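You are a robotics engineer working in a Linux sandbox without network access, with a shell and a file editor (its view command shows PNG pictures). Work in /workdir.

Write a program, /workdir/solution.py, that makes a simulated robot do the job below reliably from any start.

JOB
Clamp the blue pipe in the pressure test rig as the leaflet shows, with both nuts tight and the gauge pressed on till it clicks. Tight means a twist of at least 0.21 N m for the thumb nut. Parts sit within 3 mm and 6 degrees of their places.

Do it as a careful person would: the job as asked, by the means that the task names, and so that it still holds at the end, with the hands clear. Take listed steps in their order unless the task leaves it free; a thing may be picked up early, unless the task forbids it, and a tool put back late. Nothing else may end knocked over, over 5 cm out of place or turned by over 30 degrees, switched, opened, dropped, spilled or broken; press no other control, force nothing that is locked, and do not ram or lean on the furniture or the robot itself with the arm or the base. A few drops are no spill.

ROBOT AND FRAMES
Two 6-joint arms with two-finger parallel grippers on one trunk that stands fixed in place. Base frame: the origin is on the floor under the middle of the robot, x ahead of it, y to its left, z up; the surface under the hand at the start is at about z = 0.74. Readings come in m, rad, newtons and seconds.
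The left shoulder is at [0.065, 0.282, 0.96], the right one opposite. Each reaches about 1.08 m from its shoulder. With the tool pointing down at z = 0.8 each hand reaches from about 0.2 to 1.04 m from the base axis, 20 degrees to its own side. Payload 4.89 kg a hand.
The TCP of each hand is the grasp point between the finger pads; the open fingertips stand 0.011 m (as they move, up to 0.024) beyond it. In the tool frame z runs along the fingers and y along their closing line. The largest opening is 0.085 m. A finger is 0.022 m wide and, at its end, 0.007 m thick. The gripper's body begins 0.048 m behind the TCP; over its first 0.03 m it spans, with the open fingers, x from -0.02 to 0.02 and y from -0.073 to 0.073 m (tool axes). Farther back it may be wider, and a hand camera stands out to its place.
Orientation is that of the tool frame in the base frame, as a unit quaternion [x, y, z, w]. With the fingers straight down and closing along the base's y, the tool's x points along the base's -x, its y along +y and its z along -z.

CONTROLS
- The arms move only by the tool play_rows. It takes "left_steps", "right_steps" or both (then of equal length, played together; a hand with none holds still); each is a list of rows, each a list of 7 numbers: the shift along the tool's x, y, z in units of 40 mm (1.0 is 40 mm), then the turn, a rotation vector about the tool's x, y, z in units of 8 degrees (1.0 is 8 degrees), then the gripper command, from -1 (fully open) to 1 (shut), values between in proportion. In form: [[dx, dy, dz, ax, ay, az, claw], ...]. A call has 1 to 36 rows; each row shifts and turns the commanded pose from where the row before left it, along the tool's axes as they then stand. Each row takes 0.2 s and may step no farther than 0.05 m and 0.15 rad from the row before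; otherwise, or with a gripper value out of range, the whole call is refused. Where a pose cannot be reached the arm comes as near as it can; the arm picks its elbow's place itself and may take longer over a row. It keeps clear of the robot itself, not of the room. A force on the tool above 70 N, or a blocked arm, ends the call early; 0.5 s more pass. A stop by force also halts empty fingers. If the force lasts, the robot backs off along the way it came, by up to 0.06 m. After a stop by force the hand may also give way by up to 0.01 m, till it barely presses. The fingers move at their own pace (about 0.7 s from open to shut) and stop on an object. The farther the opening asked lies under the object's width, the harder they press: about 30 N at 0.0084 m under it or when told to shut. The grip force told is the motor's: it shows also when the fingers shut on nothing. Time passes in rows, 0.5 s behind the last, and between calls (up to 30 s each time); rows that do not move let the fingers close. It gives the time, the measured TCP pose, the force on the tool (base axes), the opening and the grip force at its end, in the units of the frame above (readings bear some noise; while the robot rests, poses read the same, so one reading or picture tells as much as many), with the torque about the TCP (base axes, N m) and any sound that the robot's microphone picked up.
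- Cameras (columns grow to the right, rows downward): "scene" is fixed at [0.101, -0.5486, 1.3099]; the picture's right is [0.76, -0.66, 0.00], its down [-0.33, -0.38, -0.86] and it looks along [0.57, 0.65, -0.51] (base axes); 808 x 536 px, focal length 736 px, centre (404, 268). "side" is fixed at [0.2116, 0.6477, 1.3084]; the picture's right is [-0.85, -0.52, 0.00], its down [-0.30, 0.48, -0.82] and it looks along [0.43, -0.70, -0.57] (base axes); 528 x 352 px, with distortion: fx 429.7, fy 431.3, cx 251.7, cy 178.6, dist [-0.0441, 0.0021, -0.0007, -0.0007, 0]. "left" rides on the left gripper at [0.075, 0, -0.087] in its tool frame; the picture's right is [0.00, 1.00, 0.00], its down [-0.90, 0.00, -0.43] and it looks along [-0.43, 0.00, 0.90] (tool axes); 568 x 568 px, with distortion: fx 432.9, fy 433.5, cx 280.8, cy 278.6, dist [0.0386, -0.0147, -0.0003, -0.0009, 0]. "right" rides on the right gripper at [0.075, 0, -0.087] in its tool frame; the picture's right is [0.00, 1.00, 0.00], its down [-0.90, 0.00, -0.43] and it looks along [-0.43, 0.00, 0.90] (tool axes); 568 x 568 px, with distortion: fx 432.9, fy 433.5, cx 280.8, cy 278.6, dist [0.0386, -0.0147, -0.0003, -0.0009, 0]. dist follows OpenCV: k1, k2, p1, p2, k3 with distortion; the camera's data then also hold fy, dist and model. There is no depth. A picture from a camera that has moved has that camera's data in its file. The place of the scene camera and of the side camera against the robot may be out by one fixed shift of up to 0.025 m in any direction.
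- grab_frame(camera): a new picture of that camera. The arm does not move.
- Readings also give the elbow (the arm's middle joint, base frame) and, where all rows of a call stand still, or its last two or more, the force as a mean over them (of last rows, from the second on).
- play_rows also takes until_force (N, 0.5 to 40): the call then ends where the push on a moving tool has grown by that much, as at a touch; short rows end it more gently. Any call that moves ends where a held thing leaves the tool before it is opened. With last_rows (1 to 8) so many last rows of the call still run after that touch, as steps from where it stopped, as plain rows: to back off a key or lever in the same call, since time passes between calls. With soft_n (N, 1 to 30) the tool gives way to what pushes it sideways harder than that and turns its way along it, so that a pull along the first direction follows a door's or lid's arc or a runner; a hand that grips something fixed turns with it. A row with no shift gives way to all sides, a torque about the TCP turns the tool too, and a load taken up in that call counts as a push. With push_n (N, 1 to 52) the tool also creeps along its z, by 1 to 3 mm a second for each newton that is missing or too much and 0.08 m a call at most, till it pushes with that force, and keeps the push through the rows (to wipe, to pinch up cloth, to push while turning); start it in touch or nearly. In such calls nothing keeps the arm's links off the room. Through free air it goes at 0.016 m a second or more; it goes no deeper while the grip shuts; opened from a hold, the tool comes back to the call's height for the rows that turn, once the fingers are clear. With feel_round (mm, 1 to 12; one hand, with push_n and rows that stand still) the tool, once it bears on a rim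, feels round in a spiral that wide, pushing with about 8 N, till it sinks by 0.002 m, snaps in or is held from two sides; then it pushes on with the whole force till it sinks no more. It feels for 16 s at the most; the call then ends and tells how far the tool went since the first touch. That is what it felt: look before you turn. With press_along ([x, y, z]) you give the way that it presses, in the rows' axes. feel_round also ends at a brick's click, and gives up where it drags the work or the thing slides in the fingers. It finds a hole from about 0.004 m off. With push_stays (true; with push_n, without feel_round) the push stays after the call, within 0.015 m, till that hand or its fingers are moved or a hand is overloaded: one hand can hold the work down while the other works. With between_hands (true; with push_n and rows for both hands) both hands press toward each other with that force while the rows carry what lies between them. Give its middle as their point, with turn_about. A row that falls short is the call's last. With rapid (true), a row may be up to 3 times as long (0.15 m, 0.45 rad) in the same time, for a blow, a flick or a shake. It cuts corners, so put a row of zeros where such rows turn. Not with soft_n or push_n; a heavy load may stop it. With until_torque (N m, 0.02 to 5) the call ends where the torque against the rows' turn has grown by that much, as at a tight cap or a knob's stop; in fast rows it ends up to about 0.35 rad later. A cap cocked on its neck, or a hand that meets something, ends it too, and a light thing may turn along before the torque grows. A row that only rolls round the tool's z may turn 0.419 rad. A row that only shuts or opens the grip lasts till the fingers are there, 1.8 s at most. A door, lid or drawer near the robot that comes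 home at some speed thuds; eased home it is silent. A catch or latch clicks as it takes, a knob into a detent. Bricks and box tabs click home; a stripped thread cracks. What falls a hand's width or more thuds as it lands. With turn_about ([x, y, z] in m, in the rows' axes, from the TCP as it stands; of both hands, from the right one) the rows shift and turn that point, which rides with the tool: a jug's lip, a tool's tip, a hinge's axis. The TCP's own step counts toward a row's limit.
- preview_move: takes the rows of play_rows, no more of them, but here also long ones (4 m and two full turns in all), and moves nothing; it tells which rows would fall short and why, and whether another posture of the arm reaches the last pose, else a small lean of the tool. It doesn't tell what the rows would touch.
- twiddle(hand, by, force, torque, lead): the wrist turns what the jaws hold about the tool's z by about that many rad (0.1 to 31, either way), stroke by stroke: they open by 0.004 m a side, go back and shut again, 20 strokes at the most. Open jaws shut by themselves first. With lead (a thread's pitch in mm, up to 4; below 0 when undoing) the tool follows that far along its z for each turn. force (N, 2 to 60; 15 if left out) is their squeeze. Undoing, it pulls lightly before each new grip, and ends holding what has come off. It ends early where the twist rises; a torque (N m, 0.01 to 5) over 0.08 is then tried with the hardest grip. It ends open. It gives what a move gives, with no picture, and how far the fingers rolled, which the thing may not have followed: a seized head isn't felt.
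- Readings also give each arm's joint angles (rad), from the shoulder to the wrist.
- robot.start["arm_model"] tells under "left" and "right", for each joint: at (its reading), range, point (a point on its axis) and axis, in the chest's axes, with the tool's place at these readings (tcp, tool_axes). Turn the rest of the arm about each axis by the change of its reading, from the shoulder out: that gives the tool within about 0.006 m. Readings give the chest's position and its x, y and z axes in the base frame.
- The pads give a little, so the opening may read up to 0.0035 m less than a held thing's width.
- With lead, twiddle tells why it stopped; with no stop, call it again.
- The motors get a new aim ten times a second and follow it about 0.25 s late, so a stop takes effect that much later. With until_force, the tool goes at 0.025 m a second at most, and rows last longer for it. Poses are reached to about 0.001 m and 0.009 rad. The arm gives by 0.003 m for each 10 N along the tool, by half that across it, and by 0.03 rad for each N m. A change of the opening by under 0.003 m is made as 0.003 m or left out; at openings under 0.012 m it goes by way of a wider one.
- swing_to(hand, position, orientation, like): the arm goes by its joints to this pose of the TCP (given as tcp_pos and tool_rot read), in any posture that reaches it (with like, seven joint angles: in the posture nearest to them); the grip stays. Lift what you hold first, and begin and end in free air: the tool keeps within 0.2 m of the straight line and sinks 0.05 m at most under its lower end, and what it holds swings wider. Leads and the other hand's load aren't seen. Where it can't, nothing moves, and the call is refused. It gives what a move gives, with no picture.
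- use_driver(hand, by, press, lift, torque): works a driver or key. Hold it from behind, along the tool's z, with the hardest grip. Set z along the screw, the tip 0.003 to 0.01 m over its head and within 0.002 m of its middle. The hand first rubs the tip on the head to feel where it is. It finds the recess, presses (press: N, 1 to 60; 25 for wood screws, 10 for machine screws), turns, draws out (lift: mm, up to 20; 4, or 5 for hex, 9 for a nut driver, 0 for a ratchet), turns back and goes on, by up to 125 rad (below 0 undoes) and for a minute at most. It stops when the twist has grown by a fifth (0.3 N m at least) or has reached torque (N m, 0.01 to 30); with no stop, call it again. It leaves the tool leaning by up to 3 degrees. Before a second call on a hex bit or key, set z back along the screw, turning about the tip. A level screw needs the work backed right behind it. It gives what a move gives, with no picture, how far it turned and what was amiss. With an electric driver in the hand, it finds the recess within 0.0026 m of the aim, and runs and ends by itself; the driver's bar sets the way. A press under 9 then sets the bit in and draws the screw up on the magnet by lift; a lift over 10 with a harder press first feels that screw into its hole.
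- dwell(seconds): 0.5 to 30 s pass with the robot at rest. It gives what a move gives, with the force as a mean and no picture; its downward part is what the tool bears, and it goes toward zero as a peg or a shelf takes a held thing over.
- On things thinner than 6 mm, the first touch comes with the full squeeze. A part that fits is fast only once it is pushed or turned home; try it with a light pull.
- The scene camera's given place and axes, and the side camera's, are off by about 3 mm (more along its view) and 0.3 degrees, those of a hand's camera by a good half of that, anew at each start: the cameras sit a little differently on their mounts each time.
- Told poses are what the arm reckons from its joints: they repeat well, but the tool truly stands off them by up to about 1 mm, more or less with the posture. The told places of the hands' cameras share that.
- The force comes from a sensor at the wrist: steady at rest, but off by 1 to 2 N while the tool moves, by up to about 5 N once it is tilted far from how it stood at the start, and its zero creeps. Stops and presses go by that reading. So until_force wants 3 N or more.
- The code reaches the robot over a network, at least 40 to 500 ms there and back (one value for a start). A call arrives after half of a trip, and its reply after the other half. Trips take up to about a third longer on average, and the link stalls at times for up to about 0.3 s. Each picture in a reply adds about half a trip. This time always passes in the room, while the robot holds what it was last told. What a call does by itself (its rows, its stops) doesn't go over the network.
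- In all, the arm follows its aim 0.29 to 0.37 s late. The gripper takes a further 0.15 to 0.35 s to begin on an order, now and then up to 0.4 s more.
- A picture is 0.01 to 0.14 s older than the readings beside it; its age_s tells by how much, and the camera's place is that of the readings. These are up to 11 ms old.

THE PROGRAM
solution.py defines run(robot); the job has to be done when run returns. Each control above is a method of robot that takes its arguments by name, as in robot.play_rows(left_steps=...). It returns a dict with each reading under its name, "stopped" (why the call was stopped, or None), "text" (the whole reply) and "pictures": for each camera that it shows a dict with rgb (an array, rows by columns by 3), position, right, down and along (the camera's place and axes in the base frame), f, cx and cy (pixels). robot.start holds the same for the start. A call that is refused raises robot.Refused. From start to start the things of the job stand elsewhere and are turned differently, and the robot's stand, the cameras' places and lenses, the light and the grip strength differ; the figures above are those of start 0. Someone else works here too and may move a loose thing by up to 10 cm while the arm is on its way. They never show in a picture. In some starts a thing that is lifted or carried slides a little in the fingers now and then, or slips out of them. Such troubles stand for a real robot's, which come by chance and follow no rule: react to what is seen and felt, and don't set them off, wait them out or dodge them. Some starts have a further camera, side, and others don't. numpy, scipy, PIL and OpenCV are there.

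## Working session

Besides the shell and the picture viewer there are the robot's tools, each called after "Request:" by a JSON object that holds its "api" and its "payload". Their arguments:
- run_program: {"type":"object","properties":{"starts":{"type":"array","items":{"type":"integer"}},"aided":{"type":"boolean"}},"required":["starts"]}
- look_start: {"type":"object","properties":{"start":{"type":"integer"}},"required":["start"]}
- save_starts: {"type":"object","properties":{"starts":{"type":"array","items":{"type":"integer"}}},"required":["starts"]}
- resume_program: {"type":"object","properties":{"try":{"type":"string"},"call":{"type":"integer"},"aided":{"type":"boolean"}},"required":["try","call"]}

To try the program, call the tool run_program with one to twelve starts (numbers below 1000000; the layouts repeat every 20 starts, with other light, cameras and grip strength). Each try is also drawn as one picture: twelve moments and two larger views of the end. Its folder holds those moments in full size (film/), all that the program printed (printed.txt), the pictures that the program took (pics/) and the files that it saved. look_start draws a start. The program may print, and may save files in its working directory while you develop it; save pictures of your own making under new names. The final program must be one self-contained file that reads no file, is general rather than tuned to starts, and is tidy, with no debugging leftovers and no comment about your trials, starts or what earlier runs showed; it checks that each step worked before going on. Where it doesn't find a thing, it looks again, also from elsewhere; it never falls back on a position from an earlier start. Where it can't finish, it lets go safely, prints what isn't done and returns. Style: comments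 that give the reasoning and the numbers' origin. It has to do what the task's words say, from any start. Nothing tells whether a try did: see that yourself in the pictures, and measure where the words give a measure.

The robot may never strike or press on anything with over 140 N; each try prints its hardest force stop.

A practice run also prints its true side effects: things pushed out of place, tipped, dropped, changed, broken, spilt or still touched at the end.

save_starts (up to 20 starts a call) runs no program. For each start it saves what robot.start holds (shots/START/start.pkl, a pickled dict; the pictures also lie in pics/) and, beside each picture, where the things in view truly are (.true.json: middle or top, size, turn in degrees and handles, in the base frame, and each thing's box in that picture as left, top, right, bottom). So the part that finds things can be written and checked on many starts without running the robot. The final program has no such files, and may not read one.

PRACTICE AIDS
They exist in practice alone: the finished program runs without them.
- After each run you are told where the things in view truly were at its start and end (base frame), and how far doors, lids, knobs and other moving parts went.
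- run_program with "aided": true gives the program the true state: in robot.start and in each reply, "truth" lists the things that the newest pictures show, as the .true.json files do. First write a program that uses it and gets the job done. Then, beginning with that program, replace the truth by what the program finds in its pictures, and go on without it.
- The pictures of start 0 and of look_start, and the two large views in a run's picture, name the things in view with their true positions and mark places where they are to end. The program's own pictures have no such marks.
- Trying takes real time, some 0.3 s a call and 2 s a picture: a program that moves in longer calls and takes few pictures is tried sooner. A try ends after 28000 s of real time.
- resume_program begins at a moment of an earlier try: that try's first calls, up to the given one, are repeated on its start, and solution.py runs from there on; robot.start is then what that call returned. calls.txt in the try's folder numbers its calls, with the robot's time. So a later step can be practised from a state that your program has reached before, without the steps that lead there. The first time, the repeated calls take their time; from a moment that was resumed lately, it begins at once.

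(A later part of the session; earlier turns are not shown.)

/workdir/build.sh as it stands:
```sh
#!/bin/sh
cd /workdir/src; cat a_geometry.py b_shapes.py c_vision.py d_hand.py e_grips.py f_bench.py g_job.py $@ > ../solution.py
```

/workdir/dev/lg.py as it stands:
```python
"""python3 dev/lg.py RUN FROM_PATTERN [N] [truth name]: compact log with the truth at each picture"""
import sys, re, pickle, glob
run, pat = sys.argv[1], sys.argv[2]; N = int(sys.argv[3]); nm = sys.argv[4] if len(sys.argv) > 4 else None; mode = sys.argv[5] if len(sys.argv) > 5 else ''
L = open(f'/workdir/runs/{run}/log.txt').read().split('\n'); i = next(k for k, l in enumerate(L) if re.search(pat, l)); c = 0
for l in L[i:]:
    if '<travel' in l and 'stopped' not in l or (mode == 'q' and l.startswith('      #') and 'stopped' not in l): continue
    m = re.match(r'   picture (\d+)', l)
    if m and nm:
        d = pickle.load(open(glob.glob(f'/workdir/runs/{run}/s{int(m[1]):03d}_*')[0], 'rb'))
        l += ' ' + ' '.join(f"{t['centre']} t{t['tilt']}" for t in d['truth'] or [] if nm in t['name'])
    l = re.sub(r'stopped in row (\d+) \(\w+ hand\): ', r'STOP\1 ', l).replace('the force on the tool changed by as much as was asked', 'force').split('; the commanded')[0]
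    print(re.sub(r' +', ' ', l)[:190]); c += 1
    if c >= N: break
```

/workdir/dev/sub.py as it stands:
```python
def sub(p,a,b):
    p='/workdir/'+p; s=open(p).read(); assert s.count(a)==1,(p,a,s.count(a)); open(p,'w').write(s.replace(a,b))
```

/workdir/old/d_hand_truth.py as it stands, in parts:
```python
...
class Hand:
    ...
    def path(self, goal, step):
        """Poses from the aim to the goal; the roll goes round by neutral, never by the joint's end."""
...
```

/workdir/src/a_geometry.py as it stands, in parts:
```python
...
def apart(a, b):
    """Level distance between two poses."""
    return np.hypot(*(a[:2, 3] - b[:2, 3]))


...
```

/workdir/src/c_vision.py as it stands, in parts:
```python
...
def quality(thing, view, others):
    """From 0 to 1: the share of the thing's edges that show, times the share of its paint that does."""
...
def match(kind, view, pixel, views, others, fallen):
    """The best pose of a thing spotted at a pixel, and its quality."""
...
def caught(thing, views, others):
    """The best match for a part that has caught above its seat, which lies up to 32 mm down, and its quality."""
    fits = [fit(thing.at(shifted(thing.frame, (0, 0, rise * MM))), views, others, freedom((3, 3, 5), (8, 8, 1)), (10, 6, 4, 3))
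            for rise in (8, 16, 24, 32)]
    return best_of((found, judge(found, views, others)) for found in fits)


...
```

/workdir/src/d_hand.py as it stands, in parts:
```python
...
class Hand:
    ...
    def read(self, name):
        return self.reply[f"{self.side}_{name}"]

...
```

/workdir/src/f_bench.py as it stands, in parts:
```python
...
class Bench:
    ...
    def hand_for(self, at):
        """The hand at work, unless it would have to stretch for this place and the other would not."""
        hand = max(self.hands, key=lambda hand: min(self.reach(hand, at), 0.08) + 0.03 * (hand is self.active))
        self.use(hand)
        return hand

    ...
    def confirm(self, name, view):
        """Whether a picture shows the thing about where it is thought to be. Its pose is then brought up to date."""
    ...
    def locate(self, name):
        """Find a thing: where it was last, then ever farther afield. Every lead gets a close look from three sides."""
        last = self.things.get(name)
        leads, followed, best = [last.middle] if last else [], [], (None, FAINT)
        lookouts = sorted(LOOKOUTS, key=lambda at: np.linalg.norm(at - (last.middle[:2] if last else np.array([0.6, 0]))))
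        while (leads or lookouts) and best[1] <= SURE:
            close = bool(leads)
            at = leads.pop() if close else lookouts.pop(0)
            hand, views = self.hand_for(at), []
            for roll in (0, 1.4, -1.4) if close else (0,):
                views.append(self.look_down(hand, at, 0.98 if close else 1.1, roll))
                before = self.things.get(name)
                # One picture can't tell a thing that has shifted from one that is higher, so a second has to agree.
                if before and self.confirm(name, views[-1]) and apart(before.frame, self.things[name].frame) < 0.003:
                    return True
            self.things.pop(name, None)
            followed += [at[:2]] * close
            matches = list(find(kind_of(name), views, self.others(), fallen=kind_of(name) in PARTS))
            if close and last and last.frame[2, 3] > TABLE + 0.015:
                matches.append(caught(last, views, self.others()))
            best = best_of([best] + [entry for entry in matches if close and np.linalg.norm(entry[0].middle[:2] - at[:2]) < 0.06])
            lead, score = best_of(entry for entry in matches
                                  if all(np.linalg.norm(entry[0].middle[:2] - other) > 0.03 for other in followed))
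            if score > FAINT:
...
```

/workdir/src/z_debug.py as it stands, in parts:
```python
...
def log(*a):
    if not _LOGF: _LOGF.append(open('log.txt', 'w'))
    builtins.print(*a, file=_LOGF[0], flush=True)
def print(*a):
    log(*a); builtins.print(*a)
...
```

View /workdir/tmp/a.png

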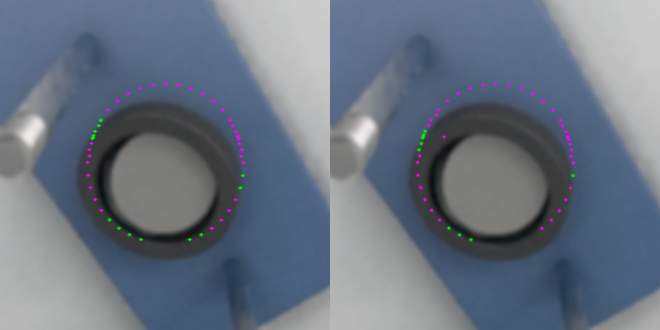

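```bash
cd /workdir; python3 - <<'E'
import glob,re,collections,numpy as np
S=collections.defaultdict(list)
for R in sorted(glob.glob('runs/02[01]_start*')):
    L=open(R+'/log.txt').read().split('\n')
    for a,b in zip(L,L[1:]):
        m=re.match(r'  CONFIRM (\w+).* (True|False) q (\S+) \[(.*?)\] yaw \S+ tilt (\S+) \[(.*?)\]',b)
        if m and 'locate' in a:
            z=float(m[4].split()[2]); sh=np.linalg.norm([float(x) for x in m[6].split()])
            S[m[1],'seat' if z>.755 and float(m[5])<1 else 'table'].append((float(m[3]),round(sh,1)))
for k,v in sorted(S.items()):
    v=sorted(x for x in v if x[0]>.2); print(k,len(v),[x for x in v[:7]],'median',v[len(v)//2][0],'max shift',sorted(x[1] for x in v)[-3:])
E
```

```text
('bar', 'seat') 19 [(0.72, np.float64(1.1)), (0.76, np.float64(0.8)), (0.79, np.float64(0.5)), (0.79, np.float64(0.8)), (0.8, np.float64(1.5)), (0.82, np.float64(0.8)), (0.82, np.float64(1.2))] median 0.86 max shift [np.float64(1.1), np.float64(1.2), np.float64(1.5)]
('bar', 'table') 19 [(0.83, np.float64(1.6)), (0.85, np.float64(0.8)), (0.85, np.float64(1.7)), (0.87, np.float64(1.7)), (0.88, np.float64(1.3)), (0.88, np.float64(1.5)), (0.88, np.float64(1.5))] median 0.9 max shift [np.float64(2.3), np.float64(2.5), np.float64(3.3)]
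('base', 'table') 20 [(0.84, np.float64(0.9)), (0.88, np.float64(0.4)), (0.88, np.float64(0.9)), (0.89, np.float64(0.9)), (0.89, np.float64(1.3)), (0.9, np.float64(0.8)), (0.9, np.float64(0.9))] median 0.92 max shift [np.float64(0.9), np.float64(0.9), np.float64(1.3)]
('gauge', 'seat') 38 [(0.51, np.float64(0.9)), (0.51, np.float64(1.6)), (0.54, np.float64(1.6)), (0.55, np.float64(1.3)), (0.55, np.float64(1.4)), (0.56, np.float64(0.2)), (0.57, np.float64(1.7))] median 0.63 max shift [np.float64(1.7), np.float64(1.9), np.float64(1.9)]
('gauge', 'table') 20 [(0.76, np.float64(1.5)), (0.79, np.float64(0.3)), (0.79, np.float64(1.4)), (0.8, np.float64(0.3)), (0.8, np.float64(0.9)), (0.8, np.float64(1.3)), (0.8, np.float64(1.8))] median 0.82 max shift [np.float64(1.9), np.float64(2.3), np.float64(3.7)]
('nut', 'seat') 38 [(0.5, np.float64(0.4)), (0.51, np.float64(0.5)), (0.53, np.float64(0.1)), (0.53, np.float64(0.5)), (0.55, np.float64(0.5)), (0.55, np.float64(0.8)), (0.56, np.float64(0.3))] median 0.64 max shift [np.float64(1.2), np.float64(1.2), np.float64(1.3)]
('nut', 'table') 40 [(0.69, np.float64(1.7)), (0.71, np.float64(0.2)), (0.71, np.float64(1.7)), (0.72, np.float64(0.5)), (0.77, np.float64(0.7)), (0.77, np.float64(2.1)), (0.78, np.float64(0.3))] median 0.82 max shift [np.float64(2.8), np.float64(2.9), np.float64(3.2)]
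('pipe', 'seat') 19 [(0.43, np.float64(0.6)), (0.48, np.float64(0.2)), (0.52, np.float64(1.1)), (0.53, np.float64(0.6)), (0.56, np.float64(0.4)), (0.56, np.float64(0.5)), (0.58, np.float64(0.8))] median 0.64 max shift [np.float64(0.8), np.float64(0.8), np.float64(1.1)]
('pipe', 'table') 19 [(0.68, np.float64(2.7)), (0.71, np.float64(1.0)), (0.72, np.float64(1.0)), (0.74, np.float64(0.3)), (0.75, np.float64(1.3)), (0.76, np.float64(0.8)), (0.76, np.float64(0.9))] median 0.77 max shift [np.float64(1.6), np.float64(1.7), np.float64(2.7)]
('plug', 'seat') 19 [(0.63, np.float64(0.4)), (0.66, np.float64(0.4)), (0.66, np.float64(0.4)), (0.68, np.float64(0.2)), (0.69, np.float64(0.6)), (0.72, np.float64(1.0)), (0.74, np.float64(0.1))] median 0.78 max shift [np.float64(0.5), np.float64(0.6), np.float64(1.0)]
('plug', 'table') 19 [(0.51, np.float64(1.7)), (0.52, np.float64(1.6)), (0.55, np.float64(1.4)), (0.55, np.float64(2.2)), (0.56, np.float64(1.8)), (0.57, np.float64(1.0)), (0.57, np.float64(2.9))] median 0.61 max shift [np.float64(2.2), np.float64(2.9), np.float64(3.2)]
('ring', 'seat') 20 [(0.51, np.float64(6.8)), (0.73, np.float64(0.6)), (0.73, np.float64(0.6)), (0.73, np.float64(0.7)), (0.73, np.float64(1.0)), (0.74, np.float64(1.5)), (0.76, np.float64(0.7))] median 0.78 max shift [np.float64(1.4), np.float64(1.5), np.float64(6.8)]
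('ring', 'table') 25 [(0.42, np.float64(14.0)), (0.79, np.float64(1.3)), (0.8, np.float64(1.1)), (0.81, np.float64(2.3)), (0.82, np.float64(0.4)), (0.82, np.float64(2.3)), (0.84, np.float64(0.6))] median 0.88 max shift [np.float64(2.3), np.float64(2.3), np.float64(14.0)]
```

```bash
cd /workdir; python3 - <<'E'
import sys; sys.path.insert(0,'dev')
from sub import sub
sub('src/f_bench.py','''                before = self.things.get(name)
                # One picture can't tell a thing that has shifted from one that is higher, so a second has to agree.
                if before and self.confirm(name, views[-1]) and apart(before.frame, self.things[name].frame) < 0.003:
                    return True
''','''                if name in self.things and self.confirm(name, views[-1]):
                    # One picture can't tell a thing that has shifted from one that is higher, so two have to agree.
                    if seen and apart(seen.frame, self.things[name].frame) < 0.003:
                        return True
                    seen = self.things[name]
''')
sub('src/f_bench.py','hand, views = self.hand_for(at), []','hand, views, seen = self.hand_for(at), [], None')
sub('src/c_vision.py','for rise in (8, 16, 24, 32)]','for rise in range(0, 33, 8)]')
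sub('src/c_vision.py','that has caught above its seat, which lies up to 32 mm down, and its quality.','that is on its seat or has caught up to 32 mm over it, and its quality.')
E
python3 dev/mkresume.py 021_start41 22 1 2
```

```text
['base', 'leaflet', 'bar', 'pipe', 'gauge', 'holder', 'plug', 'nut 1', 'nut 2', 'ring'] [] left {'left': 3, 'right': 0}
```

Request:
{"api": "resume_program", "payload": {"try": "021_start41", "call": 69, "aided": true}}

```text
start 41: the program ran to its end; ended at 269 s after 85 calls; force stops 0; side effects: none; picture: runs/027_start41/film.png
truly, at the start (base frame, m): pipe test base middle [0.667, 0.104, 0.83], turned -163.0 degrees; seal ring middle [0.918, 0.224, 0.745], turned -131.0 degrees; water pipe middle [0.646, -0.111, 0.795], turned -4.0 degrees; end plug middle [0.856, 0.027, 0.766], turned 98.0 degrees; clamp bar middle [0.767, -0.101, 0.746], turned 103.0 degrees; thumb nut middle [0.839, -0.155, 0.747], turned 160.0 degrees; thumb nut middle [0.909, -0.07, 0.747], turned -72.0 degrees; pressure gauge middle [0.718, -0.236, 0.765], turned -157.0 degrees; gauge holder middle [0.86, -0.36, 0.751], turned -90.0 degrees
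truly, at the end (base frame, m): pipe test base middle [0.667, 0.104, 0.83], turned -163.0 degrees; seal ring middle [0.667, 0.104, 0.763], turned 173.0 degrees; water pipe middle [0.666, 0.104, 0.823], turned 17.0 degrees; end plug middle [0.856, 0.027, 0.766], turned 98.0 degrees; clamp bar middle [0.767, -0.101, 0.746], turned 103.0 degrees; thumb nut middle [0.839, -0.155, 0.747], turned 160.0 degrees; thumb nut middle [0.909, -0.07, 0.747], turned -72.0 degrees; pressure gauge middle [0.718, -0.236, 0.765], turned -157.0 degrees
  CAUGHT ring q 0.84 [0.6676 0.1034 0.7764] yaw 21 tilt 20.1
  SLID pipe [ 1.4 -0.2 -2.2] 0.0
The pipe is clamped, both nuts are tight and the gauge has clicked on.
turns cpu 3
```

```bash
cd /workdir; python3 dev/lg.py $(ls runs | tail -1) 'picture' 45 ring | cut -c1-150
```

```text
 picture 0 look_down-locate [0.668, 0.102, 0.782] t160
 CONFIRM ring False q 0.08 [0.6672 0.1039 0.758 ] yaw 22 tilt 0.0 [0. 0. 0.]
 picture 1 look_down-locate [0.668, 0.102, 0.782] t160
 CONFIRM ring False q 0.20 [0.6672 0.1039 0.758 ] yaw 22 tilt 0.0 [0. 0. 0.]
 picture 2 look_down-locate [0.668, 0.102, 0.782] t160
 CONFIRM ring True q 0.54 [0.6663 0.0972 0.758 ] yaw 18 tilt 0.0 [-0.9 -6.7 0. ]
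 FIND ring q 0.38 [0.6744 0.0962 0.7603] yaw 141 tilt 48.5 1s 3
 CAUGHT ring q 0.84 [0.6676 0.1034 0.7764] yaw 21 tilt 20.1
 #9 129.9 l grip<touch<free_ring [0.6673 0.1043 0.9693] yaw 57 tilt 0.1 F [-0.1, -0.4, 0.1] Tz 0.02 w 0.0 32.1
 #10 132.7 l move<go<settle [0.6677 0.1039 0.8334] yaw 57 tilt 0.2 F [-0.7, -0.5, 0.6] Tz 0.01 w 0.0 31.3
 #11 133.6 l move<go<settle [0.6676 0.1042 0.8318] yaw 57 tilt 0.2 F [-0.9, 0.0, 0.7] Tz 0.01 w 0.0 31.2
 #12 134.6 l move<go<settle [0.6675 0.1042 0.8296] yaw 57 tilt 0.2 F [-0.7, -0.4, 0.1] Tz 0.02 w 0.0 31.5
 #13 137.0 l move<touch<free_ring [0.6678 0.104 0.8095] yaw 57 tilt 0.2 F [-1.3, -0.1, 1.1] Tz 0.02 w 0.0 31.9 STOP8 force
 #14 137.9 l move<free_ring<fit_part [0.6677 0.1039 0.8107] yaw 57 tilt 0.2 F [-0.6, 0.5, 0.2] Tz 0.01 w 0.0 31.4
 #15 139.5 l grip<free_ring<fit_part [0.6676 0.1037 0.811 ] yaw 57 tilt 0.3 F [1.6, -1.5, -0.5] Tz -0.02 w 0.0231 0.1
 #16 140.8 l grip<free_ring<fit_part [0.6676 0.1037 0.811 ] yaw 57 tilt 0.3 F [0.1, 0.0, 0.0] Tz 0.0 w 0.0 31.8
 #19 146.1 l grip<touch<free_ring [0.6663 0.1041 0.9699] yaw -23 tilt 0.1 F [-0.8, -0.1, -0.2] Tz -0.01 w 0.0 32.4
 #20 148.8 l move<go<settle [0.6666 0.104 0.8338] yaw -23 tilt 0.4 F [-0.7, -0.6, 0.0] Tz 0.01 w 0.0 32.2
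 #21 149.8 l move<go<settle [0.6672 0.1049 0.8321] yaw -23 tilt 0.4 F [-0.7, 0.0, -0.2] Tz 0.01 w 0.0 31.9
 #22 150.7 l move<go<settle [0.6676 0.1033 0.8301] yaw -23 tilt 0.4 F [-0.8, 0.3, -0.3] Tz 0.01 w 0.0 31.8
 #23 153.1 l move<touch<free_ring [0.6673 0.1035 0.8096] yaw -23 tilt 0.4 F [-0.7, 0.4, 1.2] Tz 0.0 w 0.0 32.0 STOP8 force
 #24 154.1 l move<free_ring<fit_part [0.6672 0.1033 0.8105] yaw -23 tilt 0.4 F [-0.8, 0.4, 0.5] Tz 0.0 w 0.0 32.1
 #25 155.4 l grip<free_ring<fit_part [0.6671 0.1025 0.81 ] yaw -23 tilt 0.2 F [-0.5, -2.4, -2.0] Tz 0.0 w 0.0228 0.0
 #26 157.0 l grip<free_ring<fit_part [0.6668 0.1038 0.8109] yaw -23 tilt 0.2 F [-0.3, -0.7, -1.1] Tz -0.01 w 0.0 33.9
 #29 162.8 l grip<touch<free_ring [0.6668 0.1035 0.9701] yaw 57 tilt 0.3 F [-0.4, -0.3, -0.8] Tz -0.01 w 0.0459 0.1
 #30 165.5 l move<go<settle [0.6673 0.1032 0.8342] yaw 57 tilt 0.3 F [-1.2, -0.3, 0.2] Tz 0.02 w 0.0456 0.1
 #31 166.5 l move<go<settle [0.6666 0.1037 0.8321] yaw 57 tilt 0.3 F [-0.7, -0.4, 0.2] Tz 0.02 w 0.0456 0.0
 #32 167.4 l move<go<settle [0.668 0.1041 0.8303] yaw 57 tilt 0.3 F [-0.9, -0.1, 0.3] Tz 0.01 w 0.0456 0.0
 #33 171.2 l move<touch<free_ring [0.6679 0.1036 0.7891] yaw 57 tilt 0.1 F [-2.0, 0.5, 5.1] Tz 0.02 w 0.0459 1.8
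 #36 176.6 l grip<touch<free_ring [0.6672 0.1038 0.9693] yaw -23 tilt 0.2 F [-1.0, -0.3, -0.3] Tz 0.0 w 0.0456 0.1
 #37 179.3 l move<go<settle [0.6672 0.104 0.834 ] yaw -23 tilt 0.2 F [-0.8, -0.9, -0.1] Tz 0.0 w 0.0456 0.0
 #38 180.3 l move<go<settle [0.6669 0.1041 0.832 ] yaw -23 tilt 0.2 F [-1.0, -0.2, 0.4] Tz 0.02 w 0.0456 0.2
 #39 181.2 l move<go<settle [0.6668 0.1043 0.83 ] yaw -23 tilt 0.2 F [-0.7, -0.6, -0.8] Tz 0.02 w 0.0456 0.1
 #40 184.9 l move<touch<free_ring [0.6674 0.1038 0.7891] yaw -23 tilt 0.0 F [-2.6, 0.5, 6.2] Tz -0.01 w 0.0459 0.8
 #43 189.2 l grip<look_down<locate [0.6675 0.1036 0.9804] yaw -16 tilt 0.1 F [-0.6, 0.0, -0.8] Tz -0.01 w 0.0852 0.0
 picture 3 look_down-locate [0.667, 0.104, 0.763] t180
 CONFIRM ring True q 0.76 [0.6673 0.1038 0.758 ] yaw -167 tilt 0.0 [ 0.1 -0.1 0. ]
 picture 4 look_down-locate [0.667, 0.104, 0.763] t180
 CONFIRM ring True q 0.76 [0.6672 0.1028 0.758 ] yaw -169 tilt 0.0 [-0.1 -1. 0. ]
 picture 5 look_down-use [0.667, 0.104, 0.763] t180
 picture 6 look_down-use [0.667, 0.104, 0.763] t180
 picture 7 look_down-use [0.667, 0.104, 0.763] t180
 picture 8 look_down-locate [0.667, 0.104, 0.763] t180
 CONFIRM pipe True q 0.74 [ 0.6458 -0.1117 0.74 ] yaw 94 tilt 0.0 [0.4 0.6 0. ]
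 picture 9 look_down-locate [0.667, 0.104, 0.763] t180
```

```bash
cd /workdir; ./build.sh z_debug.py; for f in runs/0{19,20,21}_start*/log.txt; do grep -H -B0 'left the tool' $f | grep '#' | sed -E 's/ +/ /g; s/runs\///; s/\/log.txt//; s/F \[.*stopped in/ /; s/\(.*//' ; done | cut -c1-120
```

```text
019_start24: #358 1016.0 r move<go<fit_gauge [0.6308 0.0244 1.0048] yaw 27 tilt 0.3   row 2 
019_start27: #344 943.6 l move<go<fit_gauge [0.4013 0.0499 1.0037] yaw -32 tilt 0.2   row 2 
020_start26: #163 314.1 r move<go<travel [ 0.7717 -0.1585 0.885 ] yaw 14 tilt 0.3   row 5 
020_start26: #375 1128.9 r move<go<travel [ 0.5705 -0.1795 0.888 ] yaw 17 tilt 0.3   row 4 
020_start28: #140 239.4 l move<go<travel [ 0.5428 -0.0172 0.859 ] yaw -79 tilt 0.3   row 4 
020_start28: #167 280.0 l move<go<settle [0.6826 0.1231 0.9592] yaw -98 tilt 0.4   row 2 
020_start29: #308 855.5 r move<go<fit_gauge [ 0.46 -0.1382 1.0048] yaw 19 tilt 0.5   row 1 
020_start31: #329 889.0 r move<go<fit_gauge [ 0.4639 -0.0272 1.0047] yaw 30 tilt 0.6   row 2 
020_start32: #34 62.6 r move<go<travel [0.5222 0.0389 0.9579] yaw 31 tilt 0.3   row 8 
020_start33: #105 186.1 l move<go<travel [0.4827 0.217 0.9959] yaw -6 tilt 0.3   row 4 
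021_start35: #153 253.2 r move<go<travel [ 0.4568 -0.264 0.9104] yaw 41 tilt 0.5   row 6 
021_start37: #159 237.6 r move<go<travel [ 0.5895 -0.1557 0.9083] yaw 21 tilt 0.2   row 6 
021_start37: #209 319.7 r grip<unload<handle [0.4638 0.121 0.7872] yaw -0 tilt 47.0   row 1 
021_start39: #67 106.0 r move<go<pick [0.4773 0.1512 0.7881] yaw 41 tilt 0.1   row 1 
021_start40: #159 260.5 r move<go<travel [ 0.4175 -0.0929 0.7941] yaw 30 tilt 0.3   row 1 
021_start41: #36 59.3 l move<go<travel [0.791 0.1854 0.9712] yaw 12 tilt 0.5   row 7 
021_start44: #309 821.0 r move<go<fit_gauge [0.6299 0.0234 1.0045] yaw 27 tilt 0.3   row 2 
021_start45: #302 784.3 l move<go<fit_gauge [0.4873 0.1002 1.0045] yaw -22 tilt 0.2   row 2 
```

Request:
{"api": "run_program", "payload": {"starts": [46,47,48,49,50,51,52,53,54,55,56,57], "aided": true}}

```text
start 46: the program ran to its end; ended at 1111 s after 429 calls; force stops 0; side effects: none; picture: runs/028_start46/film.png
truly, at the start (base frame, m): pipe test base middle [0.492, -0.36, 0.83], turned 104.0 degrees; seal ring middle [0.609, 0.181, 0.745], turned 48.0 degrees; water pipe middle [0.585, 0.075, 0.795], turned -95.0 degrees; end plug middle [0.712, 0.098, 0.766], turned 87.0 degrees; clamp bar middle [0.689, -0.195, 0.746], turned -91.0 degrees; thumb nut middle [0.74, -0.093, 0.747], turned 172.0 degrees; thumb nut middle [0.772, -0.159, 0.747], turned -93.0 degrees; pressure gauge middle [0.571, -0.18, 0.765], turned -111.0 degrees; gauge holder middle [0.71, -0.36, 0.751], turned -90.0 degrees; leaflet middle [0.947, -0.052, 0.873], turned -88.0 degrees
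truly, at the end (base frame, m): pipe test base middle [0.492, -0.36, 0.83], turned 103.0 degrees; seal ring middle [0.492, -0.36, 0.763], turned -60.0 degrees; water pipe middle [0.492, -0.361, 0.823], turned -156.0 degrees; end plug middle [0.492, -0.36, 0.89], turned 46.0 degrees; clamp bar middle [0.492, -0.36, 0.894], turned 103.0 degrees; thumb nut middle [0.503, -0.406, 0.907], turned 94.0 degrees; thumb nut middle [0.481, -0.315, 0.907], turned -124.0 degrees; pressure gauge middle [0.492, -0.36, 0.925], turned -129.0 degrees
  CAUGHT ring q 0.72 [ 0.4916 -0.3601  0.7734] yaw -72 tilt 9.9
Trying again: the plug is not where it was.
PLAN plug right direct False thing tilt 0 hand [0.7575 0.1638 0.7671] yaw 39 tilt 15.0 pitch -15 opening 0.074 room 0.046 bonus 0.012
The pipe is clamped, both nuts are tight and the gauge has clicked on.
turns 1:34.0 2:38.3! 1:1.8! 1:1.4! 2:6.0 1:0.1! 2:0.0! cpu 24

start 47: the program ran to its end; ended at 896 s after 356 calls; force stops 0; side effects: none; picture: runs/028_start47/film.png
truly, at the start (base frame, m): pipe test base middle [0.401, 0.049, 0.83], turned -164.0 degrees; seal ring middle [0.524, 0.269, 0.745], turned -50.0 degrees; water pipe middle [0.614, 0.201, 0.795], turned -74.0 degrees; end plug middle [0.569, 0.018, 0.766], turned 112.0 degrees; clamp bar middle [0.549, -0.134, 0.746], turned -63.0 degrees; thumb nut middle [0.523, 0.168, 0.747], turned 16.0 degrees; thumb nut middle [0.6, 0.126, 0.747], turned 62.0 degrees; pressure gauge middle [0.354, -0.071, 0.765], turned 124.0 degrees; gauge holder middle [0.61, -0.26, 0.751], turned -90.0 degrees; pellet jar middle [0.9, 0.45, 0.787], turned -89.0 degrees; retain box middle [0.88, 0.61, 0.777], turned -96.0 degrees; leaflet middle [0.849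, -0.013, 0.873], turned -87.0 degrees
truly, at the end (base frame, m): pipe test base middle [0.401, 0.05, 0.83], turned -164.0 degrees; seal ring middle [0.401, 0.049, 0.763], turned -35.0 degrees; water pipe middle [0.401, 0.05, 0.823], turned -88.0 degrees; end plug middle [0.401, 0.05, 0.89], turned 98.0 degrees; clamp bar middle [0.401, 0.049, 0.894], turned 16.0 degrees; thumb nut middle [0.446, 0.063, 0.907], turned 8.0 degrees; thumb nut middle [0.356, 0.037, 0.907], turned 8.0 degrees; pressure gauge middle [0.401, 0.05, 0.925], turned 125.0 degrees
  CAUGHT ring q 0.60 [0.4004 0.049  0.7739] yaw 21 tilt 9.2
  SLID pipe [ 2.9 -0.1 -2.4] 0.0
The pipe is clamped, both nuts are tight and the gauge has clicked on.
turns 1:34.0 2:38.3! 1:1.8! 1:0.8! 2:0.0! cpu 18

start 48: the program ran to its end; ended at 911 s after 349 calls; force stops 0; side effects: none; picture: runs/028_start48/film.png
truly, at the start (base frame, m): pipe test base middle [0.683, 0.124, 0.83], turned -99.0 degrees; seal ring middle [0.634, 0.259, 0.745], turned -152.0 degrees; water pipe middle [0.443, -0.009, 0.795], turned -99.0 degrees; end plug middle [0.575, 0.116, 0.766], turned -82.0 degrees; clamp bar middle [0.542, -0.017, 0.746], turned 102.0 degrees; thumb nut middle [0.436, -0.091, 0.747], turned 53.0 degrees; thumb nut middle [0.607, -0.168, 0.747], turned -120.0 degrees; pressure gauge middle [0.743, -0.193, 0.765], turned -144.0 degrees; gauge holder middle [0.66, -0.26, 0.751], turned -90.0 degrees; leaflet middle [0.9, 0.101, 0.873], turned -88.0 degrees; pellet jar middle [0.95, 0.45, 0.787], turned -89.0 degrees
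truly, at the end (base frame, m): pipe test base middle [0.683, 0.124, 0.83], turned -99.0 degrees; seal ring middle [0.683, 0.124, 0.763], turned 110.0 degrees; water pipe middle [0.682, 0.124, 0.823], turned -117.0 degrees; end plug middle [0.682, 0.124, 0.89], turned -84.0 degrees; clamp bar middle [0.683, 0.123, 0.894], turned 81.0 degrees; thumb nut middle [0.69, 0.17, 0.907], turned 29.0 degrees; thumb nut middle [0.676, 0.077, 0.907], turned -110.0 degrees; pressure gauge middle [0.682, 0.124, 0.925], turned -117.0 degrees
  LOWER bar left 11.8
The pipe is clamped, both nuts are tight and the gauge has clicked on.
turns 1:34.0 2:38.5! 1:1.8! 1:3.6! 2:0.0! 1:0.3! 2:0.0! cpu 18

start 49: the program ran to its end; ended at 1102 s after 403 calls; force stops 0; side effects: none; picture: runs/028_start49/film.png
truly, at the start (base frame, m): pipe test base middle [0.461, -0.138, 0.83], turned 125.0 degrees; seal ring middle [0.522, 0.07, 0.745], turned -95.0 degrees; water pipe middle [0.662, 0.2, 0.795], turned -121.0 degrees; end plug middle [0.609, -0.057, 0.766], turned -23.0 degrees; clamp bar middle [0.595, -0.239, 0.746], turned -82.0 degrees; thumb nut middle [0.44, -0.379, 0.747], turned -179.0 degrees; thumb nut middle [0.58, -0.126, 0.747], turned 179.0 degrees; pressure gauge middle [0.71, -0.45, 0.765], turned 63.0 degrees; gauge holder middle [0.61, -0.41, 0.751], turned -90.0 degrees; leaflet middle [0.834, -0.123, 0.873], turned -82.0 degrees; pellet jar middle [0.9, 0.3, 0.787], turned -89.0 degrees
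truly, at the end (base frame, m): pipe test base middle [0.461, -0.138, 0.83], turned 125.0 degrees; seal ring middle [0.46, -0.138, 0.763], turned 175.0 degrees; water pipe middle [0.461, -0.138, 0.823], turned -157.0 degrees; end plug middle [0.46, -0.138, 0.89], turned -42.0 degrees; clamp bar middle [0.461, -0.138, 0.894], turned -56.0 degrees; thumb nut middle [0.487, -0.177, 0.907], turned -168.0 degrees; thumb nut middle [0.434, -0.099, 0.907], turned 177.0 degrees; pressure gauge middle [0.46, -0.138, 0.925], turned 92.0 degrees; gauge holder middle [0.61, -0.41, 0.751], turned -90.0 degrees
Trying again: the ring is not where it was.
  CAUGHT ring q 0.76 [ 0.4605 -0.1382  0.775 ] yaw -50 tilt 11.9
The pipe is clamped, both nuts are tight and the gauge has clicked on.
turns 1:34.0 2:37.6! 1:2.0! 1:2.6! 2:0.0! 1:0.3! 2:0.0! cpu 24

start 50: the program ran to its end; ended at 981 s after 390 calls; force stops 0; side effects: none; picture: runs/028_start50/film.png
truly, at the start (base frame, m): pipe test base middle [0.512, 0.074, 0.83], turned 163.0 degrees; seal ring middle [0.461, 0.183, 0.745], turned 82.0 degrees; water pipe middle [0.311, 0.071, 0.795], turned 36.0 degrees; end plug middle [0.597, 0.323, 0.766], turned 36.0 degrees; clamp bar middle [0.572, -0.113, 0.746], turned -125.0 degrees; thumb nut middle [0.463, -0.226, 0.747], turned 79.0 degrees; thumb nut middle [0.471, -0.368, 0.747], turned 121.0 degrees; pressure gauge middle [0.421, -0.074, 0.765], turned -121.0 degrees; gauge holder middle [0.61, -0.31, 0.751], turned -90.0 degrees; leaflet middle [0.843, 0.029, 0.873], turned -88.0 degrees
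truly, at the end (base frame, m): pipe test base middle [0.512, 0.073, 0.83], turned 163.0 degrees; seal ring middle [0.512, 0.073, 0.763], turned 14.0 degrees; water pipe middle [0.512, 0.073, 0.823], turned 20.0 degrees; end plug middle [0.511, 0.073, 0.89], turned 2.0 degrees; clamp bar middle [0.511, 0.074, 0.894], turned -17.0 degrees; thumb nut middle [0.557, 0.059, 0.907], turned 98.0 degrees; thumb nut middle [0.467, 0.087, 0.907], turned 115.0 degrees; pressure gauge middle [0.511, 0.073, 0.925], turned -120.0 degrees; gauge holder middle [0.61, -0.31, 0.751], turned -90.0 degrees
  CAUGHT ring q 0.63 [0.5126 0.0729 0.7731] yaw -13 tilt 11.5
  LOWER bar left 12.0
The pipe is clamped, both nuts are tight and the gauge has clicked on.
turns 1:34.0 2:38.5! 1:1.8! 1:2.6! 2:0.0! 1:0.0! 2:0.0! cpu 22

start 51: the program ran to its end; ended at 1163 s after 398 calls; force stops 0; side effects: none; picture: runs/028_start51/film.png
truly, at the start (base frame, m): pipe test base middle [0.465, -0.028, 0.83], turned 55.0 degrees; seal ring middle [0.652, -0.073, 0.745], turned -136.0 degrees; water pipe middle [0.742, 0.256, 0.795], turned -110.0 degrees; end plug middle [0.563, 0.126, 0.766], turned 42.0 degrees; clamp bar middle [0.397, -0.212, 0.746], turned 105.0 degrees; thumb nut middle [0.494, -0.254, 0.747], turned -40.0 degrees; thumb nut middle [0.727, -0.018, 0.747], turned 25.0 degrees; pressure gauge middle [0.609, -0.243, 0.765], turned 113.0 degrees; gauge holder middle [0.66, -0.36, 0.751], turned -90.0 degrees; pellet jar middle [0.95, 0.35, 0.787], turned -89.0 degrees; retain box middle [0.93, 0.51, 0.777], turned -96.0 degrees; leaflet middle [0.896, -0.006, 0.873], turned -89.0 degrees
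truly, at the end (base frame, m): pipe test base middle [0.465, -0.028, 0.83], turned 55.0 degrees; seal ring middle [0.466, -0.028, 0.763], turned -111.0 degrees; water pipe middle [0.466, -0.028, 0.823], turned -92.0 degrees; end plug middle [0.466, -0.028, 0.89], turned 23.0 degrees; clamp bar middle [0.465, -0.028, 0.894], turned -125.0 degrees; thumb nut middle [0.492, 0.01, 0.907], turned -59.0 degrees; thumb nut middle [0.438, -0.066, 0.907], turned -1.0 degrees; pressure gauge middle [0.466, -0.028, 0.925], turned 141.0 degrees; gauge holder middle [0.66, -0.36, 0.751], turned -90.0 degrees
  CAUGHT ring q 0.74 [ 0.4656 -0.0283  0.7785] yaw 61 tilt 16.9
Trying again: the plug is not where it was.
The pipe is clamped, both nuts are tight and the gauge has clicked on.
turns 1:34.0 2:38.4! 1:1.7! 1:2.6! 2:2.6! 1:0.0! 2:0.3! cpu 24

start 52: the program ran to its end; ended at 1134 s after 383 calls; force stops 0; side effects: none; picture: runs/028_start52/film.png
truly, at the start (base frame, m): pipe test base middle [0.658, -0.011, 0.83], turned -82.0 degrees; seal ring middle [0.533, 0.02, 0.745], turned -139.0 degrees; water pipe middle [0.709, 0.127, 0.795], turned -17.0 degrees; end plug middle [0.761, -0.059, 0.766], turned 5.0 degrees; clamp bar middle [0.534, -0.267, 0.746], turned 143.0 degrees; thumb nut middle [0.827, -0.385, 0.747], turned -102.0 degrees; thumb nut middle [0.728, -0.283, 0.747], turned -90.0 degrees; pressure gauge middle [0.646, -0.183, 0.765], turned -111.0 degrees; gauge holder middle [0.71, -0.36, 0.751], turned -90.0 degrees
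truly, at the end (base frame, m): pipe test base middle [0.658, -0.011, 0.83], turned -82.0 degrees; seal ring middle [0.658, -0.011, 0.763], turned -74.0 degrees; water pipe middle [0.659, -0.01, 0.823], turned -39.0 degrees; end plug middle [0.658, -0.011, 0.89], turned 2.0 degrees; clamp bar middle [0.658, -0.011, 0.894], turned -82.0 degrees; thumb nut middle [0.652, 0.036, 0.907], turned -84.0 degrees; thumb nut middle [0.665, -0.057, 0.907], turned -101.0 degrees; pressure gauge middle [0.658, -0.011, 0.925], turned -104.0 degrees
Trying again: the nut 1 is not where it was.
The pipe is clamped, both nuts are tight and the gauge has clicked on.
turns 1:34.0 2:38.4! 1:2.1! 1:1.4! 2:0.2! 1:0.0! 2:6.0 1:0.0! 2:0.3! cpu 21

start 53: the program ran to its end; ended at 1206 s after 501 calls; force stops 0; side effects: none; picture: runs/028_start53/film.png
truly, at the start (base frame, m): pipe test base middle [0.64, 0.149, 0.83], turned 5.0 degrees; seal ring middle [0.498, 0.026, 0.745], turned -53.0 degrees; water pipe middle [0.477, 0.147, 0.795], turned 35.0 degrees; end plug middle [0.412, 0.246, 0.766], turned 76.0 degrees; clamp bar middle [0.445, -0.285, 0.746], turned -136.0 degrees; thumb nut middle [0.578, -0.061, 0.747], turned -46.0 degrees; thumb nut middle [0.736, -0.311, 0.747], turned 93.0 degrees; pressure gauge middle [0.724, -0.088, 0.765], turned -112.0 degrees; gauge holder middle [0.66, -0.31, 0.751], turned -90.0 degrees; pellet jar middle [0.95, 0.4, 0.787], turned -89.0 degrees
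truly, at the end (base frame, m): pipe test base middle [0.64, 0.149, 0.83], turned 5.0 degrees; seal ring middle [0.641, 0.149, 0.763], turned -178.0 degrees; water pipe middle [0.64, 0.149, 0.823], turned 34.0 degrees; end plug middle [0.639, 0.149, 0.89], turned 65.0 degrees; clamp bar middle [0.639, 0.15, 0.894], turned -175.0 degrees; thumb nut middle [0.593, 0.145, 0.907], turned -77.0 degrees; thumb nut middle [0.687, 0.153, 0.907], turned 146.0 degrees; pressure gauge middle [0.639, 0.149, 0.925], turned -99.0 degrees; gauge holder middle [0.66, -0.31, 0.751], turned -90.0 degrees
  CAUGHT ring q 0.00 [0.6373 0.1499 0.7893] yaw 10 tilt 3.9
  CAUGHT ring q 0.00 [0.6387 0.1492 0.758 ] yaw 10 tilt 0.0
  CAUGHT ring q 0.00 [0.6387 0.1492 0.758 ] yaw 10 tilt 0.0
  CAUGHT ring q 0.00 [0.6387 0.1492 0.758 ] yaw 10 tilt 0.0
  CAUGHT ring q 0.00 [0.6399 0.1496 0.7833] yaw 10 tilt 0.6
  CAUGHT ring q 0.00 [0.6387 0.1492 0.758 ] yaw 10 tilt 0.0
  CAUGHT ring q 0.62 [0.6387 0.1498 0.775 ] yaw 10 tilt 2.2
  LOWER bar left 11.8
PLAN nut 1 right direct False thing tilt 0 hand [ 0.7354 -0.3104  0.7685] yaw -7 tilt 0.0 pitch -0 opening 0.055 room 0.034 bonus 0.016
The pipe is clamped, both nuts are tight and the gauge has clicked on.
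turns 1:34.0 2:38.4! 1:1.8! 1:5.8! 2:0.3! 1:0.1! 2:0.3! cpu 33

start 54: the program ran to its end; ended at 1146 s after 497 calls; force stops 0; side effects: none; picture: runs/028_start54/film.png
truly, at the start (base frame, m): pipe test base middle [0.614, 0.176, 0.83], turned 102.0 degrees; seal ring middle [0.417, 0.319, 0.745], turned -94.0 degrees; water pipe middle [0.489, 0.193, 0.795], turned -85.0 degrees; end plug middle [0.63, 0.366, 0.766], turned 93.0 degrees; clamp bar middle [0.748, -0.148, 0.746], turned -158.0 degrees; thumb nut middle [0.411, 0.22, 0.747], turned -67.0 degrees; thumb nut middle [0.382, 0.144, 0.747], turned -175.0 degrees; pressure gauge middle [0.506, 0.051, 0.765], turned 28.0 degrees; gauge holder middle [0.61, -0.11, 0.751], turned -90.0 degrees; pellet jar middle [0.9, 0.6, 0.787], turned -89.0 degrees; leaflet middle [0.817, 0.181, 0.873], turned -80.0 degrees
truly, at the end (base frame, m): pipe test base middle [0.614, 0.176, 0.83], turned 102.0 degrees; seal ring middle [0.615, 0.176, 0.763], turned -176.0 degrees; water pipe middle [0.614, 0.176, 0.823], turned -109.0 degrees; end plug middle [0.614, 0.176, 0.89], turned 62.0 degrees; clamp bar middle [0.615, 0.176, 0.894], turned -78.0 degrees; thumb nut middle [0.624, 0.13, 0.907], turned -114.0 degrees; thumb nut middle [0.605, 0.222, 0.907], turned -117.0 degrees; pressure gauge middle [0.614, 0.176, 0.925], turned 122.0 degrees
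The plug fell out of the fingers.
Trying again: the left arm was stopped: the held thing left the tool.
The plug fell out of the fingers.
Trying again: the left arm was stopped: the held thing left the tool.
  SLID plug [ 0.1 -0.  -5.6] 0.0
  LOWER bar left 12.1
The nut 1 fell out of the fingers.
Trying again: the left arm was stopped: the held thing left the tool.
PLAN nut 1 left direct False thing tilt 90 hand [0.3791 0.1075 0.7654] yaw -92 tilt 48.0 pitch 48 opening 0.048 room 0.036 bonus 0.007
The gauge fell out of the fingers.
Trying again: the left arm was stopped: the held thing left the tool.
PLAN gauge left direct False thing tilt 180 hand [ 0.4783 -0.0442  0.765 ] yaw -40 tilt 36.0 pitch -36 opening 0.070 room 0.096 bonus 0.004
  CAUGHT gauge q 0.05 [4.343e-01 7.000e-04 7.680e-01] yaw -89 tilt 89.4
PLAN gauge left direct False thing tilt 90 hand [0.4054 0.0449 0.7714] yaw -89 tilt 36.0 pitch -36 opening 0.070 room 0.113 bonus 0.012
The pipe is clamped, both nuts are tight and the gauge has clicked on.
turns 1:34.0 2:38.4! 1:1.8! 1:0.8! 2:0.5! cpu 41

start 55: the program ran to its end; ended at 1146 s after 406 calls; force stops 0; side effects: none; picture: runs/028_start55/film.png
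truly, at the start (base frame, m): pipe test base middle [0.466, -0.119, 0.83], turned 155.0 degrees; seal ring middle [0.7, 0.152, 0.745], turned 117.0 degrees; water pipe middle [0.602, 0.093, 0.795], turned 7.0 degrees; end plug middle [0.642, -0.034, 0.766], turned 166.0 degrees; clamp bar middle [0.514, -0.296, 0.746], turned 45.0 degrees; thumb nut middle [0.751, -0.307, 0.747], turned -52.0 degrees; thumb nut middle [0.682, -0.178, 0.747], turned -90.0 degrees; pressure gauge middle [0.489, -0.439, 0.765], turned 112.0 degrees; gauge holder middle [0.66, -0.36, 0.751], turned -90.0 degrees
truly, at the end (base frame, m): pipe test base middle [0.466, -0.12, 0.83], turned 155.0 degrees; seal ring middle [0.466, -0.12, 0.763], turned 103.0 degrees; water pipe middle [0.466, -0.119, 0.823], turned -16.0 degrees; end plug middle [0.467, -0.119, 0.89], turned 159.0 degrees; clamp bar middle [0.466, -0.119, 0.894], turned -25.0 degrees; thumb nut middle [0.509, -0.14, 0.907], turned -86.0 degrees; thumb nut middle [0.424, -0.099, 0.907], turned -89.0 degrees; pressure gauge middle [0.467, -0.119, 0.925], turned 144.0 degrees; gauge holder middle [0.66, -0.36, 0.751], turned -90.0 degrees
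  CAUGHT ring q 0.61 [ 0.4656 -0.1185  0.7745] yaw -20 tilt 7.1
The plug fell out of the fingers.
Trying again: the left arm was stopped: the held thing left the tool.
  SLID bar [-0.1 -0.  -2.6] 0.0
  SLID gauge [-0.1  0.1 -4.3] 0.0
The pipe is clamped, both nuts are tight and the gauge has clicked on.
turns 1:34.0 2:38.4! 1:1.8! 1:5.8! 2:0.6! 1:0.7! 2:0.0! cpu 22

start 56: the program ran to its end; ended at 156 s after 95 calls; force stops 0; side effects: none; picture: runs/028_start56/film.png
truly, at the start (base frame, m): pipe test base middle [0.638, -0.052, 0.83], turned -105.0 degrees; seal ring middle [0.571, 0.12, 0.745], turned -144.0 degrees; water pipe middle [0.762, -0.013, 0.795], turned -142.0 degrees; end plug middle [0.672, 0.107, 0.766], turned 106.0 degrees; clamp bar middle [0.738, -0.234, 0.746], turned 84.0 degrees; thumb nut middle [0.41, -0.121, 0.747], turned 115.0 degrees; thumb nut middle [0.515, 0.019, 0.747], turned -18.0 degrees; pressure gauge middle [0.601, -0.35, 0.765], turned 50.0 degrees; gauge holder middle [0.71, -0.36, 0.751], turned -90.0 degrees
truly, at the end (base frame, m): pipe test base middle [0.638, -0.052, 0.83], turned -105.0 degrees; seal ring middle [0.645, -0.042, 0.78], turned -62.0 degrees; water pipe middle [0.762, -0.013, 0.795], turned -142.0 degrees; end plug middle [0.672, 0.107, 0.766], turned 106.0 degrees; clamp bar middle [0.738, -0.234, 0.746], turned 84.0 degrees; thumb nut middle [0.41, -0.121, 0.747], turned 115.0 degrees; thumb nut middle [0.515, 0.019, 0.747], turned -18.0 degrees; pressure gauge middle [0.601, -0.35, 0.765], turned 50.0 degrees
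Trying again: the ring is not where it was.
The ring fell out of the fingers.
Trying again: the right arm was stopped: the held thing left the tool.
The ring fell out of the fingers.
Trying again: the ring has slipped.
  CAUGHT ring q 0.11 [ 0.6383 -0.0487  0.7727] yaw -105 tilt 7.5
Stopped: the ring lies where no hand can take it. Not done: fit the ring, fit the pipe, fit the plug, fit the bar, fit the nut 1, fit the nut 2, tighten the nuts, press the gauge on.
turns cpu 18

start 57: the program ran to its end; ended at 1011 s after 406 calls; force stops 0; side effects: none; picture: runs/028_start57/film.png
truly, at the start (base frame, m): pipe test base middle [0.664, -0.031, 0.83], turned 168.0 degrees; seal ring middle [0.665, 0.197, 0.745], turned 29.0 degrees; water pipe middle [0.723, 0.091, 0.795], turned 87.0 degrees; end plug middle [0.561, 0.13, 0.766], turned 34.0 degrees; clamp bar middle [0.544, -0.325, 0.746], turned 7.0 degrees; thumb nut middle [0.538, -0.146, 0.747], turned 149.0 degrees; thumb nut middle [0.59, -0.155, 0.747], turned 82.0 degrees; pressure gauge middle [0.4, -0.12, 0.765], turned -114.0 degrees; gauge holder middle [0.66, -0.36, 0.751], turned -90.0 degrees; leaflet middle [0.89, -0.115, 0.873], turned -87.0 degrees
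truly, at the end (base frame, m): pipe test base middle [0.664, -0.031, 0.83], turned 168.0 degrees; seal ring middle [0.665, -0.03, 0.763], turned 17.0 degrees; water pipe middle [0.664, -0.031, 0.823], turned 71.0 degrees; end plug middle [0.663, -0.03, 0.89], turned 2.0 degrees; clamp bar middle [0.664, -0.03, 0.894], turned -12.0 degrees; thumb nut middle [0.71, -0.04, 0.907], turned 108.0 degrees; thumb nut middle [0.618, -0.021, 0.907], turned 81.0 degrees; pressure gauge middle [0.663, -0.03, 0.925], turned -111.0 degrees; gauge holder middle [0.66, -0.36, 0.751], turned -90.0 degrees
  SLID ring [-0.1 -0.5 -1.6] -0.0
  CAUGHT ring q 0.63 [ 0.6635 -0.0307  0.7747] yaw -7 tilt 6.4
The plug fell out of the fingers.
Trying again: the left arm was stopped: the held thing left the tool.
  SLID nut [-0.4 -0.  -2. ] 0.0
The pipe is clamped, both nuts are tight and the gauge has clicked on.
turns 1:34.0 2:38.3! 1:1.8! 1:2.6! 2:0.3! 1:0.3! 2:0.3! cpu 23
```

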